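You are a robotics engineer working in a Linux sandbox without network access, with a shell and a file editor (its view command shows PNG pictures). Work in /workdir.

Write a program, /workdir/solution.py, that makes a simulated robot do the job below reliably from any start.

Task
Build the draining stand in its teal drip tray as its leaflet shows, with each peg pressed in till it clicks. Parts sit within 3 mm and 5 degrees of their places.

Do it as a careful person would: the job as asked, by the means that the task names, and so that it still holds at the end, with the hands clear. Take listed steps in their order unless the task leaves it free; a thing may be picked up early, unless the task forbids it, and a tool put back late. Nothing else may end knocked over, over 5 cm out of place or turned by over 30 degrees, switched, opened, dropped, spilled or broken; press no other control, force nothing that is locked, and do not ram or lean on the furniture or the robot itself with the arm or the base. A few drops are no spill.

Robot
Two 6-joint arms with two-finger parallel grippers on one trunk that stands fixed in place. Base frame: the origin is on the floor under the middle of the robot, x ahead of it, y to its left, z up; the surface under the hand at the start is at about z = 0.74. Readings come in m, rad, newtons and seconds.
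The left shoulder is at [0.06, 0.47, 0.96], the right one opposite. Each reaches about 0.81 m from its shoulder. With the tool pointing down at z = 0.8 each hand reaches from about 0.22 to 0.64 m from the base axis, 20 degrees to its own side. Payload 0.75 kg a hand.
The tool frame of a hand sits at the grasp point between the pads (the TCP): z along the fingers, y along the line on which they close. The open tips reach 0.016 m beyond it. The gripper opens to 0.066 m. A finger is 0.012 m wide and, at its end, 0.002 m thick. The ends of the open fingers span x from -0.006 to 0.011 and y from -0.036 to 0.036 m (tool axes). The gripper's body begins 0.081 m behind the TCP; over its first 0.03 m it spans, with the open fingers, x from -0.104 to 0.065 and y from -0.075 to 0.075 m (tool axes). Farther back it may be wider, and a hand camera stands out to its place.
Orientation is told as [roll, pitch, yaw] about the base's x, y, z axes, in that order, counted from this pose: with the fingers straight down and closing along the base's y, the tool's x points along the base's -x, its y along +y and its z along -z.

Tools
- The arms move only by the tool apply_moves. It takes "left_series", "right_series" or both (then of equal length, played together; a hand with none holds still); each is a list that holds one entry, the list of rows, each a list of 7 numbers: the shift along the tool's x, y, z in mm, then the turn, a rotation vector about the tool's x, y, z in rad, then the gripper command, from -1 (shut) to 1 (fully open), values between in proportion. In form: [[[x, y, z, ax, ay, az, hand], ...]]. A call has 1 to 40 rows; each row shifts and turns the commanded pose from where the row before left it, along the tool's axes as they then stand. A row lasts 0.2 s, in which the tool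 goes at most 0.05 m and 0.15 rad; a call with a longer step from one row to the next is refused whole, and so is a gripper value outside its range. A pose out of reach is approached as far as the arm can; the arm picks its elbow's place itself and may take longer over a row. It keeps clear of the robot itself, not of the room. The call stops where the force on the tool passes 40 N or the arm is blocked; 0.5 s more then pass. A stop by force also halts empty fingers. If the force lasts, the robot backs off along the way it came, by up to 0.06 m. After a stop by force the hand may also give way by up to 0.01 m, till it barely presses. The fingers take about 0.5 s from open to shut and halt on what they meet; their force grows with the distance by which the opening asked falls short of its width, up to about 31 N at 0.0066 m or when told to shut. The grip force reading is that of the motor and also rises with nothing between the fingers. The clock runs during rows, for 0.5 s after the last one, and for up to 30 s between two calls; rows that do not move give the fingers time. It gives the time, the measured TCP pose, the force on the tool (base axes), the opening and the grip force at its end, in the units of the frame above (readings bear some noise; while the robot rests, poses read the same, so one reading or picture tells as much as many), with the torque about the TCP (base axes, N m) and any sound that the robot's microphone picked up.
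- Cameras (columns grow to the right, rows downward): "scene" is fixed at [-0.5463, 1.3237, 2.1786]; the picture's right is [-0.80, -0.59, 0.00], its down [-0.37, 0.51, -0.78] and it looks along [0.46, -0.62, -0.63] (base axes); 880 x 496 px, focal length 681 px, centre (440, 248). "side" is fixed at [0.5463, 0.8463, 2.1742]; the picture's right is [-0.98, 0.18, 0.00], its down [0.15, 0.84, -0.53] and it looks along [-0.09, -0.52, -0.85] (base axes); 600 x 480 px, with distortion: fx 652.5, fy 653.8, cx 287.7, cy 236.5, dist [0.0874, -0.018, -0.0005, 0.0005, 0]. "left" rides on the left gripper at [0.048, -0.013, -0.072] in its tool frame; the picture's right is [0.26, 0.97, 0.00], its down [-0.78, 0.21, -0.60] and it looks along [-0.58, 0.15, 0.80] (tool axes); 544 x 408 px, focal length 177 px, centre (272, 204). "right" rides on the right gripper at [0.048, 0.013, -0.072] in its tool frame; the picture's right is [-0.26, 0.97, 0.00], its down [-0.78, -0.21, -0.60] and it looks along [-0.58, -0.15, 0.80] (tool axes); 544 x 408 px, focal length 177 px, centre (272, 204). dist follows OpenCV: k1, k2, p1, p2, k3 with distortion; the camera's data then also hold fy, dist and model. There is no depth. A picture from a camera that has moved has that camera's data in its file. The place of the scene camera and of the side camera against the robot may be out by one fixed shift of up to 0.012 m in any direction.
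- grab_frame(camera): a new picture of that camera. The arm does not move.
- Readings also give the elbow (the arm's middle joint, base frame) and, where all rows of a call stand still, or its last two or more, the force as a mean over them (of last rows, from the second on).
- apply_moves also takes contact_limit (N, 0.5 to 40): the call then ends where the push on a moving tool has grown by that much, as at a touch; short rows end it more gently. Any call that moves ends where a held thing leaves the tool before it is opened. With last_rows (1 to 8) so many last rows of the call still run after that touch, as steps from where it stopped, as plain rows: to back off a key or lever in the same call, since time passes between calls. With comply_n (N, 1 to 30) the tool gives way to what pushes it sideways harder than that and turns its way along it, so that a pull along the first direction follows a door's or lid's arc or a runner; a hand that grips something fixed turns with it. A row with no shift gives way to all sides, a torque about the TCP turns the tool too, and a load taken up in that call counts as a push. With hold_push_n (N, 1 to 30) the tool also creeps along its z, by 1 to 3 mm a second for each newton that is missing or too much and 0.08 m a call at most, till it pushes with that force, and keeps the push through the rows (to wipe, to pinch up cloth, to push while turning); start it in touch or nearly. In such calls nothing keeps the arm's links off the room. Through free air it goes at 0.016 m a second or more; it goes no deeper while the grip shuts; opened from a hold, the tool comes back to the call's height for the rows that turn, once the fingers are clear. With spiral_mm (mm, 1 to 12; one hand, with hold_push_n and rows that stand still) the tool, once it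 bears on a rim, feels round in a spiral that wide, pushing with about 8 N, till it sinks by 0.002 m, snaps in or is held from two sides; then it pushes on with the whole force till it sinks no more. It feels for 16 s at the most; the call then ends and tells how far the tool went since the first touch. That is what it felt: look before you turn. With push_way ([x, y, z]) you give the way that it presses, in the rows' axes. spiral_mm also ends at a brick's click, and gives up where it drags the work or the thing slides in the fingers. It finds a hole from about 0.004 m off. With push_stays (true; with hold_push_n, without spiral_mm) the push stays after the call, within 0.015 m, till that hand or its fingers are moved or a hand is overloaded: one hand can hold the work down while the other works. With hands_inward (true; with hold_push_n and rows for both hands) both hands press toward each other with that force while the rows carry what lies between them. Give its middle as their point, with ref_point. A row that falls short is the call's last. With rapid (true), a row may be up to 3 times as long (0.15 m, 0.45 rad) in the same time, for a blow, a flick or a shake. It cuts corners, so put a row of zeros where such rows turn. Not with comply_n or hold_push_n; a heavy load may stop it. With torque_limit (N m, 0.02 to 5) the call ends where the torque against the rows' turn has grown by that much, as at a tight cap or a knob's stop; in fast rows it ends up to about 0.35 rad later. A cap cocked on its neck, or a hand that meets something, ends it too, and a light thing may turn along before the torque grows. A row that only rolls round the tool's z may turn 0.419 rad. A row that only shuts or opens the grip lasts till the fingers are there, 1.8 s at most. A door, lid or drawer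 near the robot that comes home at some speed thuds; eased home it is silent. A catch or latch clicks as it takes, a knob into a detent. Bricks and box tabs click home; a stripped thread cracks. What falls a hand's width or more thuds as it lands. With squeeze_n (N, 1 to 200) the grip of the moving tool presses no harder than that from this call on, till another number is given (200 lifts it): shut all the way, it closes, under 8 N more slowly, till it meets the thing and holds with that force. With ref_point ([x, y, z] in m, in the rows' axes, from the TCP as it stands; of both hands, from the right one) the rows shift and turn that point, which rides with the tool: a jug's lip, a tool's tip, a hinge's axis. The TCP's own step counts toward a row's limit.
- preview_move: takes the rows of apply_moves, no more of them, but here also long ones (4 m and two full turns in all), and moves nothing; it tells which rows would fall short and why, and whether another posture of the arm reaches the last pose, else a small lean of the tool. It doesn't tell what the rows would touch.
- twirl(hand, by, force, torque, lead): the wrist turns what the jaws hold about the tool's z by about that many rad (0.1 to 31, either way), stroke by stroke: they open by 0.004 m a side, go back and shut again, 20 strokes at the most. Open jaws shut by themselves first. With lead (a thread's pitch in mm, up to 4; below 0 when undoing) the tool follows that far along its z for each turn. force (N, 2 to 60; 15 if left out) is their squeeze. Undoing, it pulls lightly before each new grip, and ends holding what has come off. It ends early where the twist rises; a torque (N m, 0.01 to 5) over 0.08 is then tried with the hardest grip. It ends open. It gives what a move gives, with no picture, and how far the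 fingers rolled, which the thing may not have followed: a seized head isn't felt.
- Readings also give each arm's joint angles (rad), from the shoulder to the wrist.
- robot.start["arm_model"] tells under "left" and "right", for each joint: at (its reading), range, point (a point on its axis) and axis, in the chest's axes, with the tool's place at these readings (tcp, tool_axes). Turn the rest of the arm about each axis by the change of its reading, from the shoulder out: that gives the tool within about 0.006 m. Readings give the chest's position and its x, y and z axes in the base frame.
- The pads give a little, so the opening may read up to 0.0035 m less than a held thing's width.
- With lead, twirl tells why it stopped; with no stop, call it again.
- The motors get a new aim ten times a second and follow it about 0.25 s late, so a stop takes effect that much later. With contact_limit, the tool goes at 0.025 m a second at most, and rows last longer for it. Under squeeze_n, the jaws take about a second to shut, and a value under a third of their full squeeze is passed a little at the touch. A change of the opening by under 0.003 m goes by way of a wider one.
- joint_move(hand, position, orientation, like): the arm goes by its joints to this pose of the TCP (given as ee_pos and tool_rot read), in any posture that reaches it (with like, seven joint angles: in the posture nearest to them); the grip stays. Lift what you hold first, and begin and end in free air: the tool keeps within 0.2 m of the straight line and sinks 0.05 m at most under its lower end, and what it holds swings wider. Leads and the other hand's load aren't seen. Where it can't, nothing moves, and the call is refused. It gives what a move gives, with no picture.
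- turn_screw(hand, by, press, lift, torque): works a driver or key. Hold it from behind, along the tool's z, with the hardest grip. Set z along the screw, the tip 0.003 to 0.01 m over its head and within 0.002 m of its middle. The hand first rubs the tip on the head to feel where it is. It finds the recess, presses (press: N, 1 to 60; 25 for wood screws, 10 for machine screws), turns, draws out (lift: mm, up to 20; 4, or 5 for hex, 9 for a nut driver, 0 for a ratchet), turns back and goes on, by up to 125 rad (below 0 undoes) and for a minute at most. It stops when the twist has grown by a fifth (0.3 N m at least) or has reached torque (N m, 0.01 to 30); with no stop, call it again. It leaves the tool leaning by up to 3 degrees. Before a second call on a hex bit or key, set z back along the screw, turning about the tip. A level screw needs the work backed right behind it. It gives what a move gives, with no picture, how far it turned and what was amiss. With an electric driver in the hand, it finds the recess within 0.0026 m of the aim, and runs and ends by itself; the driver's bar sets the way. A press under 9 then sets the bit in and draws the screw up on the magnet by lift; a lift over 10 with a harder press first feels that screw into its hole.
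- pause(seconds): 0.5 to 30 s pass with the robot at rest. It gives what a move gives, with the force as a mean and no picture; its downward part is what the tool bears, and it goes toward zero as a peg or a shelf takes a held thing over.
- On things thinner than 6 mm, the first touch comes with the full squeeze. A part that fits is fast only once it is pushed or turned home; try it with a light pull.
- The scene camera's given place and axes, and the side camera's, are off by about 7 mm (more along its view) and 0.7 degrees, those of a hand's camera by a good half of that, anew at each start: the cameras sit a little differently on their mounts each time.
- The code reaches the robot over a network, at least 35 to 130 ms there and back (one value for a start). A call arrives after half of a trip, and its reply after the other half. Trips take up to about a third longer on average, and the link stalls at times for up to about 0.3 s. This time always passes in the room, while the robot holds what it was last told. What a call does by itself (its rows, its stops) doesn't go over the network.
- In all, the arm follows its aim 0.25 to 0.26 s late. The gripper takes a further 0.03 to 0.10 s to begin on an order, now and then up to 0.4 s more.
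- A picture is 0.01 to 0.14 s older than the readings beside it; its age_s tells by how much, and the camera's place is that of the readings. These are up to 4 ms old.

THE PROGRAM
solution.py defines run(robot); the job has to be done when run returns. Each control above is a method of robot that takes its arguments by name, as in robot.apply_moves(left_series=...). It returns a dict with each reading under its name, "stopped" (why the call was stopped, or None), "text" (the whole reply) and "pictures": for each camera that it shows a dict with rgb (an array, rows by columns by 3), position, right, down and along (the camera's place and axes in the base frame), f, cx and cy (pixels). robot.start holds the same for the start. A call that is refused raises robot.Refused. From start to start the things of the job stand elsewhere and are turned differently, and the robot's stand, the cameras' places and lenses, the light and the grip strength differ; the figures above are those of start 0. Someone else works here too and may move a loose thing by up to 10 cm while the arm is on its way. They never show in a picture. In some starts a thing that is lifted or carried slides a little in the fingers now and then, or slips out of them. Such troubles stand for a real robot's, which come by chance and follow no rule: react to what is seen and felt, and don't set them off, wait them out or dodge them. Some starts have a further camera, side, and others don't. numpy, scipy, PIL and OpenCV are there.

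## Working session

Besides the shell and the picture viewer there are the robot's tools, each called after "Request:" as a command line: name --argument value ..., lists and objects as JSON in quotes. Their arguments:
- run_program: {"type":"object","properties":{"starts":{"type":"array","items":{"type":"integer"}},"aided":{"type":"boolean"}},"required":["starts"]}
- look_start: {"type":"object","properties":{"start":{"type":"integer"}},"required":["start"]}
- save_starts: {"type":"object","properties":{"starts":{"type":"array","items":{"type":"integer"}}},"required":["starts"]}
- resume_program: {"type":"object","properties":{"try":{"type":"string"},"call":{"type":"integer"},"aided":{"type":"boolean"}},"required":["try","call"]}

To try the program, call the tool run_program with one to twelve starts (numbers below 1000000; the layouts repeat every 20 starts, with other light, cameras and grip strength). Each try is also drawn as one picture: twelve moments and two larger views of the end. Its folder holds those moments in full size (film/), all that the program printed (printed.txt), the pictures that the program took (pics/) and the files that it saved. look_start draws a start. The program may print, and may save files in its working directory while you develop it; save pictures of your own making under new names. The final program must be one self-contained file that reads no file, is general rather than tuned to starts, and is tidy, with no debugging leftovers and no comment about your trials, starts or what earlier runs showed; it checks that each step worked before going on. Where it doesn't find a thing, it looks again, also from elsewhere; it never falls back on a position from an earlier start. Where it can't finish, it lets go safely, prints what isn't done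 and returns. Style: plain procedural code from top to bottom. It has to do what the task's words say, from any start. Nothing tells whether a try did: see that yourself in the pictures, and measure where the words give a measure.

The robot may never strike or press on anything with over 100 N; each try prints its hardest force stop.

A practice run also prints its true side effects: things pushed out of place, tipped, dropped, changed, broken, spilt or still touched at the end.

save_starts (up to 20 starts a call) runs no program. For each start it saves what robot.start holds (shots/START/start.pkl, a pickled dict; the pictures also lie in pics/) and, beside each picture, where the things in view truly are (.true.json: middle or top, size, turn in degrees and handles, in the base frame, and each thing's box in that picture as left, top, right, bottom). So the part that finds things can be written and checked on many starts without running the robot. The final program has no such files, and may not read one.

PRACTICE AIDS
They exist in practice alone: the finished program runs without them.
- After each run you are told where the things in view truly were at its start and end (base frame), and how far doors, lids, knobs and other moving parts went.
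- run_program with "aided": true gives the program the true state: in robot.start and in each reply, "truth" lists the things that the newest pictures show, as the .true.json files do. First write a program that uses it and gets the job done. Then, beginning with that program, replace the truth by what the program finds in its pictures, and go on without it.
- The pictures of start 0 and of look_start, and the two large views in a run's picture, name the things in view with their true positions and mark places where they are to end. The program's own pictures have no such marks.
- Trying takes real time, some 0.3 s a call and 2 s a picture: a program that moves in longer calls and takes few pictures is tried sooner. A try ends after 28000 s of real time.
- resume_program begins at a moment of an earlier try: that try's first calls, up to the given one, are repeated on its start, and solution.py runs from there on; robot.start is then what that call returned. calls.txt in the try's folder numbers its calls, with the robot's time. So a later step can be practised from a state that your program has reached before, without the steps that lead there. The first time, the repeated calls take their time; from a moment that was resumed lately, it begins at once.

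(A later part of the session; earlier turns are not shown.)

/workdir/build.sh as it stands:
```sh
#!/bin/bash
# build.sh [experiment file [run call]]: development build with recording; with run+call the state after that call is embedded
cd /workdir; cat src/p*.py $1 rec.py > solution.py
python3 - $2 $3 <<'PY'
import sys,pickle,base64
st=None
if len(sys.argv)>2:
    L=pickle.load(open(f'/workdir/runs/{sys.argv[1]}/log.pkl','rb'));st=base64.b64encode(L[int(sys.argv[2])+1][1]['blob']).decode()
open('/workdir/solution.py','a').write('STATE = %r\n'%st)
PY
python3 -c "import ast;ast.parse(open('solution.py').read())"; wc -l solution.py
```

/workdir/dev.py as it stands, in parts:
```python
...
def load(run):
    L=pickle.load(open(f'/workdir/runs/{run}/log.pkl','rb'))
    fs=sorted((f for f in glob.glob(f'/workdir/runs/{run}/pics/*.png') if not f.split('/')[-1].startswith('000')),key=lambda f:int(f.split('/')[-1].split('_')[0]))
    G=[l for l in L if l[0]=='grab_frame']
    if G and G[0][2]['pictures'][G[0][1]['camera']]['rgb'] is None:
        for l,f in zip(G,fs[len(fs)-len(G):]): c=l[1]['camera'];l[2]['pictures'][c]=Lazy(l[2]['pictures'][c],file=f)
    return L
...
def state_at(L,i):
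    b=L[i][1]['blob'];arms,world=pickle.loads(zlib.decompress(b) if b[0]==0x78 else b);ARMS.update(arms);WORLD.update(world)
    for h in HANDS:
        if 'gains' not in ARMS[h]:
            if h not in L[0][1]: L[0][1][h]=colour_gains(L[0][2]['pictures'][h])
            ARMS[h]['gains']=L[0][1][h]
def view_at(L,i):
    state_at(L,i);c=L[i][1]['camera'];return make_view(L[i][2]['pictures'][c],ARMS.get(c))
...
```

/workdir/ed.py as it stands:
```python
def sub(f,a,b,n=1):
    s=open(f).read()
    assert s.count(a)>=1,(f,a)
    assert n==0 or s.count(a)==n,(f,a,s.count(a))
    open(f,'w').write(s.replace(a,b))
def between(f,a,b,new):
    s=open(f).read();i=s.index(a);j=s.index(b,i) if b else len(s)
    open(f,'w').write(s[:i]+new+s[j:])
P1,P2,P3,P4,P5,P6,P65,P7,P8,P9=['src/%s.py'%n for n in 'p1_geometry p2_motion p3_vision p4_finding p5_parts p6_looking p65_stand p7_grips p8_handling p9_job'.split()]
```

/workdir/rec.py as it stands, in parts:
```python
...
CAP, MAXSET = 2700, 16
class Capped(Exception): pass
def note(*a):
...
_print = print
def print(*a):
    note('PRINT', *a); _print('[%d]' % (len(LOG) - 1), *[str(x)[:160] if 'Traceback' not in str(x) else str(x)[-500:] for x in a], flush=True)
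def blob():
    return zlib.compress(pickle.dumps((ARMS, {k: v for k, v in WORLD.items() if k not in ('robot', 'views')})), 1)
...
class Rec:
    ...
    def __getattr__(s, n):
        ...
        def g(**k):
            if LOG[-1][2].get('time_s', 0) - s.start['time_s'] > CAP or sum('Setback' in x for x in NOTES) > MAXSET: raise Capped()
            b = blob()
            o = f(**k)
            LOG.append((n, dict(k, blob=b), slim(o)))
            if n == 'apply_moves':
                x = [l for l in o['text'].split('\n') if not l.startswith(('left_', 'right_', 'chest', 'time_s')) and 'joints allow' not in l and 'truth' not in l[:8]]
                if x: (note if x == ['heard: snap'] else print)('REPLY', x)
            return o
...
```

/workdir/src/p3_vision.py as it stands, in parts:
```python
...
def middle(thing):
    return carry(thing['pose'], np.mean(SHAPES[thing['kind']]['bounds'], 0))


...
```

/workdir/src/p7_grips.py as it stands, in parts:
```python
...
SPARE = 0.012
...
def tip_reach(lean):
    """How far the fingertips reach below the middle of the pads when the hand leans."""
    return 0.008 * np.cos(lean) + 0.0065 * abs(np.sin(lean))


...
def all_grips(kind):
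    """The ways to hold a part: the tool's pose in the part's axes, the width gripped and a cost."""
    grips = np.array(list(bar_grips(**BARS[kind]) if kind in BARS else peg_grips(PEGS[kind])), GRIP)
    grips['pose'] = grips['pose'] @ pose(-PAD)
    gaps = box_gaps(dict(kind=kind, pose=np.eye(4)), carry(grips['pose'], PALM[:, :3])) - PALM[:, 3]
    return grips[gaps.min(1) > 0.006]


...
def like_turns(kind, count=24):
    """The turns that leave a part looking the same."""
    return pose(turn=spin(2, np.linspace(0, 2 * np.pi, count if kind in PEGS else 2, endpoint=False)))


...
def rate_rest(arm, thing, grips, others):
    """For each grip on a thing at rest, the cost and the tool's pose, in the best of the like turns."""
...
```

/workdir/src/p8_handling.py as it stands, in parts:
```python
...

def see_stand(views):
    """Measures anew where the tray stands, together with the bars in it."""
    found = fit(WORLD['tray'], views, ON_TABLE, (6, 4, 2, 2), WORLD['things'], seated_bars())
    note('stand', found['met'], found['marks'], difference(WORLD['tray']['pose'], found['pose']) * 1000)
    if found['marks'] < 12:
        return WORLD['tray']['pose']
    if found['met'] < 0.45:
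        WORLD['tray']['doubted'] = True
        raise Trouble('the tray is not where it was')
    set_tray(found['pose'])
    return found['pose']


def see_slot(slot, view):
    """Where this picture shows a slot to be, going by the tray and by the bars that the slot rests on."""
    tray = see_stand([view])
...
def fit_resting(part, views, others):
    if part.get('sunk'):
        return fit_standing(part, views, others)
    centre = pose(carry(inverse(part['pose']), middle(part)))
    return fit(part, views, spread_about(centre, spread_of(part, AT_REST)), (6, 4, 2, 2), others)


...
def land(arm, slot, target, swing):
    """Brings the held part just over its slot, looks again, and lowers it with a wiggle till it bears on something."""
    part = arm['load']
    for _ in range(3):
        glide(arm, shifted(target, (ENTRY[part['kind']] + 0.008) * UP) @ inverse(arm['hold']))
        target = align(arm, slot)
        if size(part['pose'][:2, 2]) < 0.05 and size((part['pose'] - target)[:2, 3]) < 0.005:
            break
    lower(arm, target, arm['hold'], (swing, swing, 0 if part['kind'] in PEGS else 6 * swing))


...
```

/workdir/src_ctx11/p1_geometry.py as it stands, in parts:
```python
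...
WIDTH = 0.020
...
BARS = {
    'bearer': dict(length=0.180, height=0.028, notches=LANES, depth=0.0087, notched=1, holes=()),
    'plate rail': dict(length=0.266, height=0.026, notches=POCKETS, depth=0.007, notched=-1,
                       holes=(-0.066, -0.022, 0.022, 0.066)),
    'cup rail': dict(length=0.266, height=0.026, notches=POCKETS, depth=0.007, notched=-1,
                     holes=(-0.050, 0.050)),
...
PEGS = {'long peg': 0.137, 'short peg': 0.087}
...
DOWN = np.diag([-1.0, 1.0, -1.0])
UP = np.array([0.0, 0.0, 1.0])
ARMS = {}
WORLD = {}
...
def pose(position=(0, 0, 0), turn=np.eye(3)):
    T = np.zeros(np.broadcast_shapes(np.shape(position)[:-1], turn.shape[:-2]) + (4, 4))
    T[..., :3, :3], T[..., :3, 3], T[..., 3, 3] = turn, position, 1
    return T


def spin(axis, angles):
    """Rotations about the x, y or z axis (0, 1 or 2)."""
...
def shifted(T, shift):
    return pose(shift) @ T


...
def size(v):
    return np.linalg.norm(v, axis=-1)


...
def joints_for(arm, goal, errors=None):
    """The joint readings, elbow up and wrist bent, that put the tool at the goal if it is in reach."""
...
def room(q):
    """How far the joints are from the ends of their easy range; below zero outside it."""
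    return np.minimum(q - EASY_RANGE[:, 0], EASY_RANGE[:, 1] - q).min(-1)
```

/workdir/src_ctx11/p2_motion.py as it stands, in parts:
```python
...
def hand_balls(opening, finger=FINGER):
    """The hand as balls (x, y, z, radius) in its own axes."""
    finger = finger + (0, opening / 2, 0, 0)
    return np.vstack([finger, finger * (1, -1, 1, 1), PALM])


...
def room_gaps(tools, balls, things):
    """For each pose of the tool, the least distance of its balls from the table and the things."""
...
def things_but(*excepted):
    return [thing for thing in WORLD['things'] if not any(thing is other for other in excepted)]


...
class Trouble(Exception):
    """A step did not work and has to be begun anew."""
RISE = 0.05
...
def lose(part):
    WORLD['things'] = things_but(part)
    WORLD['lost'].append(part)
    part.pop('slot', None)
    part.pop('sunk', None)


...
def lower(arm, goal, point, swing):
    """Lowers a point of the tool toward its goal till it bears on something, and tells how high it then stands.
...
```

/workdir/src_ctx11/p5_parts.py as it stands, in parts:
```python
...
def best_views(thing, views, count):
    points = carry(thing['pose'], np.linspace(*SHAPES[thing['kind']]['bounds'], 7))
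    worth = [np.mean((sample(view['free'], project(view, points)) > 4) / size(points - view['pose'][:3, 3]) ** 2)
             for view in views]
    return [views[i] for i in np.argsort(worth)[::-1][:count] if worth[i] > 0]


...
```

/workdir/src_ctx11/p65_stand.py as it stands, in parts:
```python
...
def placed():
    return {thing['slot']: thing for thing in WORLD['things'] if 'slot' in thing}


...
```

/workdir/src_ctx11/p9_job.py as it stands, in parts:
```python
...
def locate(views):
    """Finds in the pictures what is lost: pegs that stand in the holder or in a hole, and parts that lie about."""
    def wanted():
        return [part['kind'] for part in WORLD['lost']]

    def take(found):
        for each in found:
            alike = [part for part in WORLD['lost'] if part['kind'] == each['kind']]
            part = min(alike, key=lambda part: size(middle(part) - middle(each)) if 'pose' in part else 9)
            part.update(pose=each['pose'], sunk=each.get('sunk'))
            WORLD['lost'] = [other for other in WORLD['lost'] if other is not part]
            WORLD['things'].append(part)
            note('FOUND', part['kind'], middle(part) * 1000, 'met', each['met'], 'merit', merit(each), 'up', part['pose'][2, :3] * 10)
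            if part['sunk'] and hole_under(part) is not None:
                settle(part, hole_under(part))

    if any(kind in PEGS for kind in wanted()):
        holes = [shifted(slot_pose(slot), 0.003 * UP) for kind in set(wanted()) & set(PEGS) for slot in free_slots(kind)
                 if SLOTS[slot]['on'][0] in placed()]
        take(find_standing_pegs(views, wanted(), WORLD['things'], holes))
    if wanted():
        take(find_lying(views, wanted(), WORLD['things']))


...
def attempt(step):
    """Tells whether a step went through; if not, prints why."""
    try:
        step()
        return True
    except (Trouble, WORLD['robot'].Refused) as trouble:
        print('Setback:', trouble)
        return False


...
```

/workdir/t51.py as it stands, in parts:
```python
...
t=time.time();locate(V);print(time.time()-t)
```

```bash
cd /workdir && cat > t66.py <<'E'
from dev import *
import dev
def mk(depths):
    def bar_grips(length, height, notches, holes, **_):
        offsets = np.arange(-0.08, 0.081, 0.02) if holes else (-0.081, -0.031, 0.031, 0.081)
        for face in range(4):
            half, width = (WIDTH / 2, height) if face % 2 else (height / 2, WIDTH)
            for tips in depths:
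              for offset in offsets:
                for lean in np.radians(np.arange(-40, 41, 10)):
                    at_pads = pose((offset, 0, half - tips + tip_reach(lean)), spin(1, lean) @ DOWN)
                    yield pose(turn=spin(0, face * np.pi / 2)) @ at_pads, width, (offset / 0.09) ** 2 + (lean / 0.9) ** 2
    return bar_grips
L=load('045_start141');state_at(L,len(L)-1);WORLD['setbacks']=0
p=[x for x in WORLD['things'] if x['kind']=='cup rail'][0]
print(p['pose'])
for d in (0.016,0.012,0.010,0.008):
    dev.bar_grips=mk([d]);grips=all_grips('cup rail')
    for arm in ARMS.values():
        tools=p['pose']@like_turns(p['kind'])[:,None]@grips['pose']
        q=joints_for(arm,tools);ease=np.minimum(room(q),room(joints_for(arm,shifted(tools,RISE*UP)))+0.03)
        ok=(ease>0.02)&(tools[...,2,2]<-0.4);out=[]
        for w in set(grips['width']):
            o=ok&(grips['width']==w)
            if o.any():
                for th in [None]+things_but(p):
                    g=np.min([room_gaps(shifted(tools[o],r*UP),hand_balls(w+SPARE),[th] if th else []) for r in (0,RISE/3,RISE)],0)
                    if th is None: base=g.max();out.append('w%.0f n%d table:%.1f'%(w*1000,o.sum(),g.max()*1000))
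                    elif g.max()<base-1e-4: out.append('%s:%.1f'%(th['kind'],g.max()*1000))
        print(d,arm['hand'],*out,np.isfinite(rate_rest(arm,p,grips,things_but(p))[0]).sum())
E
python3 t66.py; grep -h FOUND runs/04[345]_start*/notes.txt | awk -F'[][]' '$2>95' | grep -E "rail|bearer" | sed 's/.*FOUND//' | cut -c1-110 | head -80
```

```text
[[-0.07  0.58  0.81  0.52]
 [ 1.    0.02  0.08  0.01]
 [ 0.03  0.81 -0.58  0.76]
 [ 0.    0.    0.    1.  ]]
0.016 left w20 n47 table:-0.5 tray:-2.1 bearer:-1.6 plate rail:-21.5 0
0.016 right w20 n38 table:-2.9 plate rail:-25.1 0
0.012 left w20 n49 table:1.9 tray:-0.5 bearer:0.7 plate rail:-24.7 0
0.012 right w20 n38 table:-0.6 tray:-1.5 plate rail:-25.4 0
0.01 left w20 n49 table:3.0 tray:-0.7 bearer:1.8 plate rail:-25.5 0
0.01 right w20 n38 table:0.6 tray:-0.5 plate rail:-25.9 0
0.008 left w20 n49 table:4.2 tray:-1.8 bearer:3.0 plate rail:-24.1 0
0.008 right w20 n40 table:1.7 tray:-0.7 plate rail:-25.7 0
 bearer [394.9  27.6 787.1] met 0.83 up [ 0.  0. 10.]
 bearer [484.4 160.7 790.1] met 0.9 up [ 0.   0.1 10. ]
 bearer [448.6 210.  762.5] met 0.87 up [-0.  -0.1 10. ]
 plate rail [417.5 471.1 754.8] met 0.95 up [-0.  -0.1 10. ]
 bearer [444.8 231.1 762.8] met 0.9 up [-0.  -0.2 10. ]
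 bearer [389.3  37.8 788.1] met 0.89 up [ 0. -0. 10.]
 cup rail [425.  464.9 753.4] met 0.91 up [-0.  -0.1 10. ]
 bearer [432.7 242.6 762.6] met 0.83 up [ 0.1  0.1 10. ]
 bearer [ 310.7 -138.3  753.3] met 0.86 up [-0.  -0.1 10. ]
 bearer [310.6   2.7 753. ] met 0.94 up [-0.  -0.2 10. ]
 plate rail [405.3 477.6 759. ] met 0.9 up [-0.3 -0.5 10. ]
 cup rail [555.7 231.3 763. ] met 0.97 merit 0.94 up [-0.4  0.3 10. ]
 cup rail [518.4  13.4 759.3] met 0.75 merit 0.72 up [ 0.3  8.1 -5.8]
 bearer [454.2 216.7 762.7] met 0.92 merit 0.89 up [ 0.  -0.2 10. ]
 bearer [512.3 237.6 763. ] met 0.91 merit 0.89 up [ 0.1  0.1 10. ]
 bearer [482.4 164.2 755.2] met 0.88 merit 0.85 up [ -0.  -0. -10.]
 bearer [306.5 -69.8 753.9] met 0.94 merit 0.92 up [ 0. -0. 10.]
 bearer [433.3 -79.6 763. ] met 0.97 merit 0.94 up [ 0.4 -0.2 10. ]
 bearer [489.3 106.7 758.6] met 0.9 merit 0.88 up [ 0.  10.   0.3]
 bearer [426.2 203.  762.4] met 0.92 merit 0.89 up [-0.  -0.2 10. ]
 bearer [ 286.2 -122.1  750.5] met 0.94 merit 0.91 up [  0.  -10.    0.1]
 bearer [350.2 -41.4 763.3] met 0.87 merit 0.84 up [1.3 9.9 0.4]
 plate rail [478.3  94.9 778.9] met 0.95 merit 0.91 up [-1.3 -0.4 -9.9]
 plate rail [358.9  10.1 781.1] met 0.91 merit 0.89 up [-2.1  0.9  9.7]
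 plate rail [ 450.5 -123.8  780.7] met 0.95 merit 0.93 up [0.  6.5 7.6]
 plate rail [ 452.2 -114.2  775.7] met 0.94 merit 0.9 up [-0.   9.2  4. ]
 bearer [564.5 -69.1 762.6] met 0.96 merit 0.93 up [-0.3 -0.3 10. ]
 bearer [564.9 -66.5 759.9] met 0.93 merit 0.9 up [ 0.  -0.4 10. ]
 bearer [564.9 -66.8 759.5] met 0.95 merit 0.92 up [ 0.  -0.4 10. ]
 bearer [459.3  24.3 759. ] met 0.96 merit 0.93 up [-0.  0. 10.]
 plate rail [465.5   3.2 777.9] met 0.83 merit 0.8 up [1.3 8.  5.9]
 plate rail [465.1 -81.7 774.5] met 0.96 merit 0.94 up [0.  5.  8.7]
 bearer [499.9 -74.7 770.1] met 0.91 merit 0.89 up [ 0.9 10.   0.1]
 plate rail [273.1   1.5 774.9] met 0.94 merit 0.91 up [0.  5.  8.6]
 cup rail [399.4  -1.2 770.8] met 0.96 merit 0.92 up [-0.  -0.1 10. ]
 bearer [505.9  99.3 764.8] met 0.92 merit 0.89 up [ -0.  -10.   -0.1]
 bearer [460.6  52.1 764.6] met 0.88 merit 0.86 up [ -0.  -10.   -0.1]
 plate rail [473.6 -52.8 771.8] met 0.95 merit 0.93 up [-0. -0. 10.]
 bearer [444.5  39.3 770.1] met 0.9 merit 0.87 up [1.4 9.8 1.4]
 bearer [ 357.5 -110.8  778.3] met 0.91 merit 0.88 up [1.4 0.8 9.9]
 bearer [ 330.2 -113.2  766.5] met 0.86 merit 0.83 up [-0.1 -0.1 10. ]
 plate rail [448.6 360.9 762.3] met 0.89 merit 0.87 up [-0.  0. 10.]
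 plate rail [450.9 377.6 762. ] met 0.92 merit 0.9 up [-0.5 -1.   9.9]
 cup rail [350.8 105.4 759. ] met 0.92 merit 0.87 up [ 0.6 10.  -0.1]
 bearer [390.1 -32.  763.9] met 0.9 merit 0.88 up [ 0.5 -0.3 10. ]
 bearer [456.1 241.5 762.5] met 0.84 merit 0.81 up [-0.1 -0.3 10. ]
 plate rail [427.3 122.5 765.3] met 0.95 merit 0.91 up [-0.2 -0.7 10. ]
 plate rail [431.9 110.9 765.2] met 0.99 merit 0.95 up [-0.2 -0.8 10. ]
```

```bash
cd /workdir && python3 - <<'E'
from ed import *
sub(P8,'''            break
    lower(arm, target, arm['hold'], (swing''','''            break
    if part['kind'] in BARS and size(part['pose'][:2, 2]) > 0.08:
        WORLD['tray']['doubted'] = True
        raise Trouble('something is in the way of the ' + part['kind'])
    lower(arm, target, arm['hold'], (swing''')
sub(P9,'''    see_stand(views)
    tray['doubted'] = False
''','''    see_stand(views)
    tray['doubted'] = False
    locate(views)


def miss_bars(views):
    """Takes as lost the loose bars that are not where the nearer pictures should show them."""
    for bar in things_but(*placed().values(), *(arm['load'] for arm in ARMS.values())):
        if bar['kind'] in BARS:
            near = [view for view in views if size(view['pose'][:3, 3] - middle(bar)) < 0.33]
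            found = fit_resting(bar, best_views(bar, near, 5), things_but(bar))
            note('REVIEW', bar['kind'], middle(bar) * 1000, found['met'], found['marks'])
            if found['marks'] > 100 and found['met'] < 0.5:
                lose(bar)
''')
sub(P9,'''    if any(kind in PEGS for kind in wanted()):
        holes =''','''    miss_bars(views)
    if any(kind in PEGS for kind in wanted()):
        holes =''')
sub(P9,"    except (Trouble, WORLD['robot'].Refused) as trouble:","    except (Trouble, WORLD['robot'].Refused, ValueError, LookupError) as trouble:")
sub('rec.py',"class Capped(Exception): pass","class Capped(BaseException): pass")
sub('rec.py',"def print(*a):\n","def print(*a):\n    if len(a) > 1 and isinstance(a[1], (ValueError, LookupError)): a = (*a, traceback.format_exc())\n")
sub('rec.py',"and 'truth' not in l[:8]]","and 'truth' not in l[:8] and 'stops so far' not in l]")
E
cat t51.py; cat > t67.py <<'E'
# review of loose bars on recorded searches
from dev import *
import re,dev
for run in sys.argv[1:]:
    L=load(run);N=open(f'runs/{run}/notes.txt').read().split('\n')
    ends=sorted({int(re.match(r'\[(\d+)',l)[1]) for l in N if 'FOUND' in l or 'is not found' in l})[1:]
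    marks=sorted({int(re.match(r'\[(\d+)',l)[1]) for l in N if l})
    for e in ends:
        a=max(m for m in marks if m<e)
        V=[view_at(L,i) for i in range(a+1,e+1) if L[i][0]=='grab_frame']
        if not V: continue
        T=L[e][2].get('truth') or []
        def note(tag,kind,mid,met,n):
            if n>30:
                d=min([size(mid/1000-t['centre']) for t in T if kind in t['name']]+[9])
                print(run,e,kind,mid,'met %.2f marks %d truth off %.0f'%(met,n,d*1000),'LOST' if n>100 and met<0.5 else '',flush=True)
        dev.note=note
        miss_bars(V)
E
python3 t67.py $(cd runs; ls -d 045_start*) 2>&1 | cut -c1-130 | awk '{m=$0; sub(/.*met /,"",m); if (m+0<0.72 || /Trace|Error/) print; n++} END {print n, "reviews"}'
```

```text
from dev import *
import dev
# t51.py RUN a b : replay a search
run,a,b=sys.argv[1],int(sys.argv[2]),int(sys.argv[3])
L=load(run);V=[view_at(L,i) for i in range(a,b+1) if L[i][0]=='grab_frame'];state_at(L,b)
for v in V: v['arm']=ARMS[v['arm']['hand']]
print(len(V),[ (p['kind'],middle(p) if 'pose' in p else None) for p in WORLD['lost']])
kind=WORLD['lost'][0]['kind']
T=[t for i in range(a,b+1) for t in L[i][2].get('truth',[]) if kind in t['name']]
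print({(tuple(t['centre']),t['yaw'],t['tilt']) for t in T})
_fl=dev.fit_lying
def fl(kinds,axis,views,others):
    F=_fl(kinds,axis,views,others);f=max(F,key=merit)
    print('try',axis[:3,3],'%.0f'%np.degrees(heading(axis)),'->',middle(f),'met %.2f marks %d merit %.2f'%(f['met'],f['marks'],merit(f)),overlaps(f,others));return F
dev.fit_lying=fl
t=time.time();locate(V);print(time.time()-t)
Traceback (most recent call last):
  File "/workdir/t67.py", line 7, in <module>
    marks=sorted({int(re.match(r'\[(\d+)',l)[1]) for l in N if l})
                      ~~~~~~~~~~~~~~~~~~~~~~^^^
TypeError: 'NoneType' object is not subscriptable
5 reviews
```

```bash
cd /workdir && sed -i "s/N=open(f'runs\/{run}\/notes.txt').read().split('\\\\n')/N=[l for l in open(f'runs\/{run}\/notes.txt').read().split('\\\\n') if re.match(r'\\\\[\\\\d+\\\\]',l)]/" t67.py && sed -n 5p t67.py && python3 t67.py $(cd runs; ls -d 045_start*) 2>&1 | cut -c1-130 | awk '{m=$0; sub(/.*met /,"",m); if (m+0<0.72 || /Trace|Error/) print; n++} END {print n, "reviews"}'
```

```text
    L=load(run);N=[l for l in open(f'runs/{run}/notes.txt').read().split('\n') if re.match(r'\[\d+\]',l)]
045_start154 156 bearer [444.53  39.31 770.06] met 0.16 marks 593 truth off 94 LOST
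045_start154 382 bearer [444.53  39.31 770.06] met 0.18 marks 126 truth off 85 LOST
72 reviews
```

```bash
cd /workdir && ./build.sh && (timeout 250 python3 mock.py 1 12 2>&1 | tail -6); for d in runs/043_*; do echo "$d: $(grep -h PRINT $d/notes.txt | sed 's/PRINT//' | cut -c1-70 | head -8 | tr '\n' ';')"; done
```

```text
2207 solution.py
The stand is built, and every peg has clicked.
1 sim 1179 calls 387 looks 159 cpu 36 | b L 0.8 0(0.5) | b R 3.0 1(0.6) | p L 0.3 2(0.2) | p L 2.5 >3(1.7) 3(0.2) | c L 0.9 4(0.4) | l8 R 0.3 6(0.1) 5(0.6) P | l9 R 0.3 6(0.1) | s0 R 0.2 10(0.1) P | s1 R 0.4 9(0.3) | s2 R 0.7 8(0.5) P | s3 R 1.0 7(0.5) | s4 R 0.1 14(0.1) P | s5 R 0.3 13(0.2) | s6 R 0.5 12(0.4) P | s7 R 0.6 11(0.5)
The stand is built, and every peg has clicked.
12 sim 1256 calls 395 looks 174 cpu 33 | b L 1.6 0(1.0) | b L 3.1 >1(2.8) 1(0.6) | p L 1.8 2(0.8) | p L 5.5 >3(4.4) 3(2.1) | c L 4.7 4(inf) >4(4.4) >4(3.4) 4(1.1) | l8 R 1.1 6(0.4) 5(0.9) P | l9 R 1.0 6(0.4) | s0 R 0.3 10(0.2) P | s1 R 0.7 9(0.5) | s2 R 1.0 8(0.3) P | s3 R 1.1 7(0.5) | s4 R 0.3 14(0.1) P | s5 R 0.4 13(0.2) | s6 R 0.5 12(0.3) P | s7 R 0.7 11(0.5)
runs/043_start60: [608]  The stand is built, and every peg has clicked.;
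runs/043_start63: [640]  The stand is built, and every peg has clicked.;
runs/043_start65: [115]  Setback: the bearer is not seated;[165]  Setback: the bearer does not go into its place;[198]  Setback: the bearer is not seated;[203]  Setback: the bearer is not where it was;[271]  Setback: the bearer does not go into its place;[297]  Setback: the bearer is not seen in the hand;[301]  Setback: the bearer is not seen in the hand;[304]  Setback: the bearer is not seen in the hand;
runs/043_start67: [198]  Setback: the bearer does not go into its place;[253]  Setback: the bearer does not go into its place;[317]  Setback: the bearer does not go into its place;[384]  Setback: the bearer does not go into its place;[476]  REPLY ['stopped in row 13 (left hand): the held thing left the ;[476]  Setback: the left arm was stopped: stopped in row 13 (left hand;[476]  Setback: the plate rail has slipped out of the fingers;[963]  The stand is built, and every peg has clicked.;
runs/043_start68: [207]  Setback: the plate rail is not seated;[715]  The stand is built, and every peg has clicked.;
runs/043_start69: [159]  Setback: the tray is not where it was;[189]  Setback: the tray is not where it was;[212]  Setback: the tray is not where it was;[242]  Setback: the tray is not where it was;[471]  Setback: the long peg is not where it was;[918]  The stand is built, and every peg has clicked.;
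runs/043_start70: [619]  The stand is built, and every peg has clicked.;
runs/043_start71: [644]  The stand is built, and every peg has clicked.;
runs/043_start74: [679]  The stand is built, and every peg has clicked.;
runs/043_start76: [90]  Setback: the bearer is not where it was;[133]  Setback: the bearer is not seated;[182]  Setback: the bearer does not go into its place;[219]  Setback: the bearer is not where it was;[707]  The stand is built, and every peg has clicked.;
runs/043_start77: [676]  The stand is built, and every peg has clicked.;
runs/043_start78: [235]  Setback: the cup rail is not where it was;[628]  The stand is built, and every peg has clicked.;
```

```bash
cd /workdir && grep -c "DROP" solution.py; cp solution.py solution_046.py
```

```text
0
```

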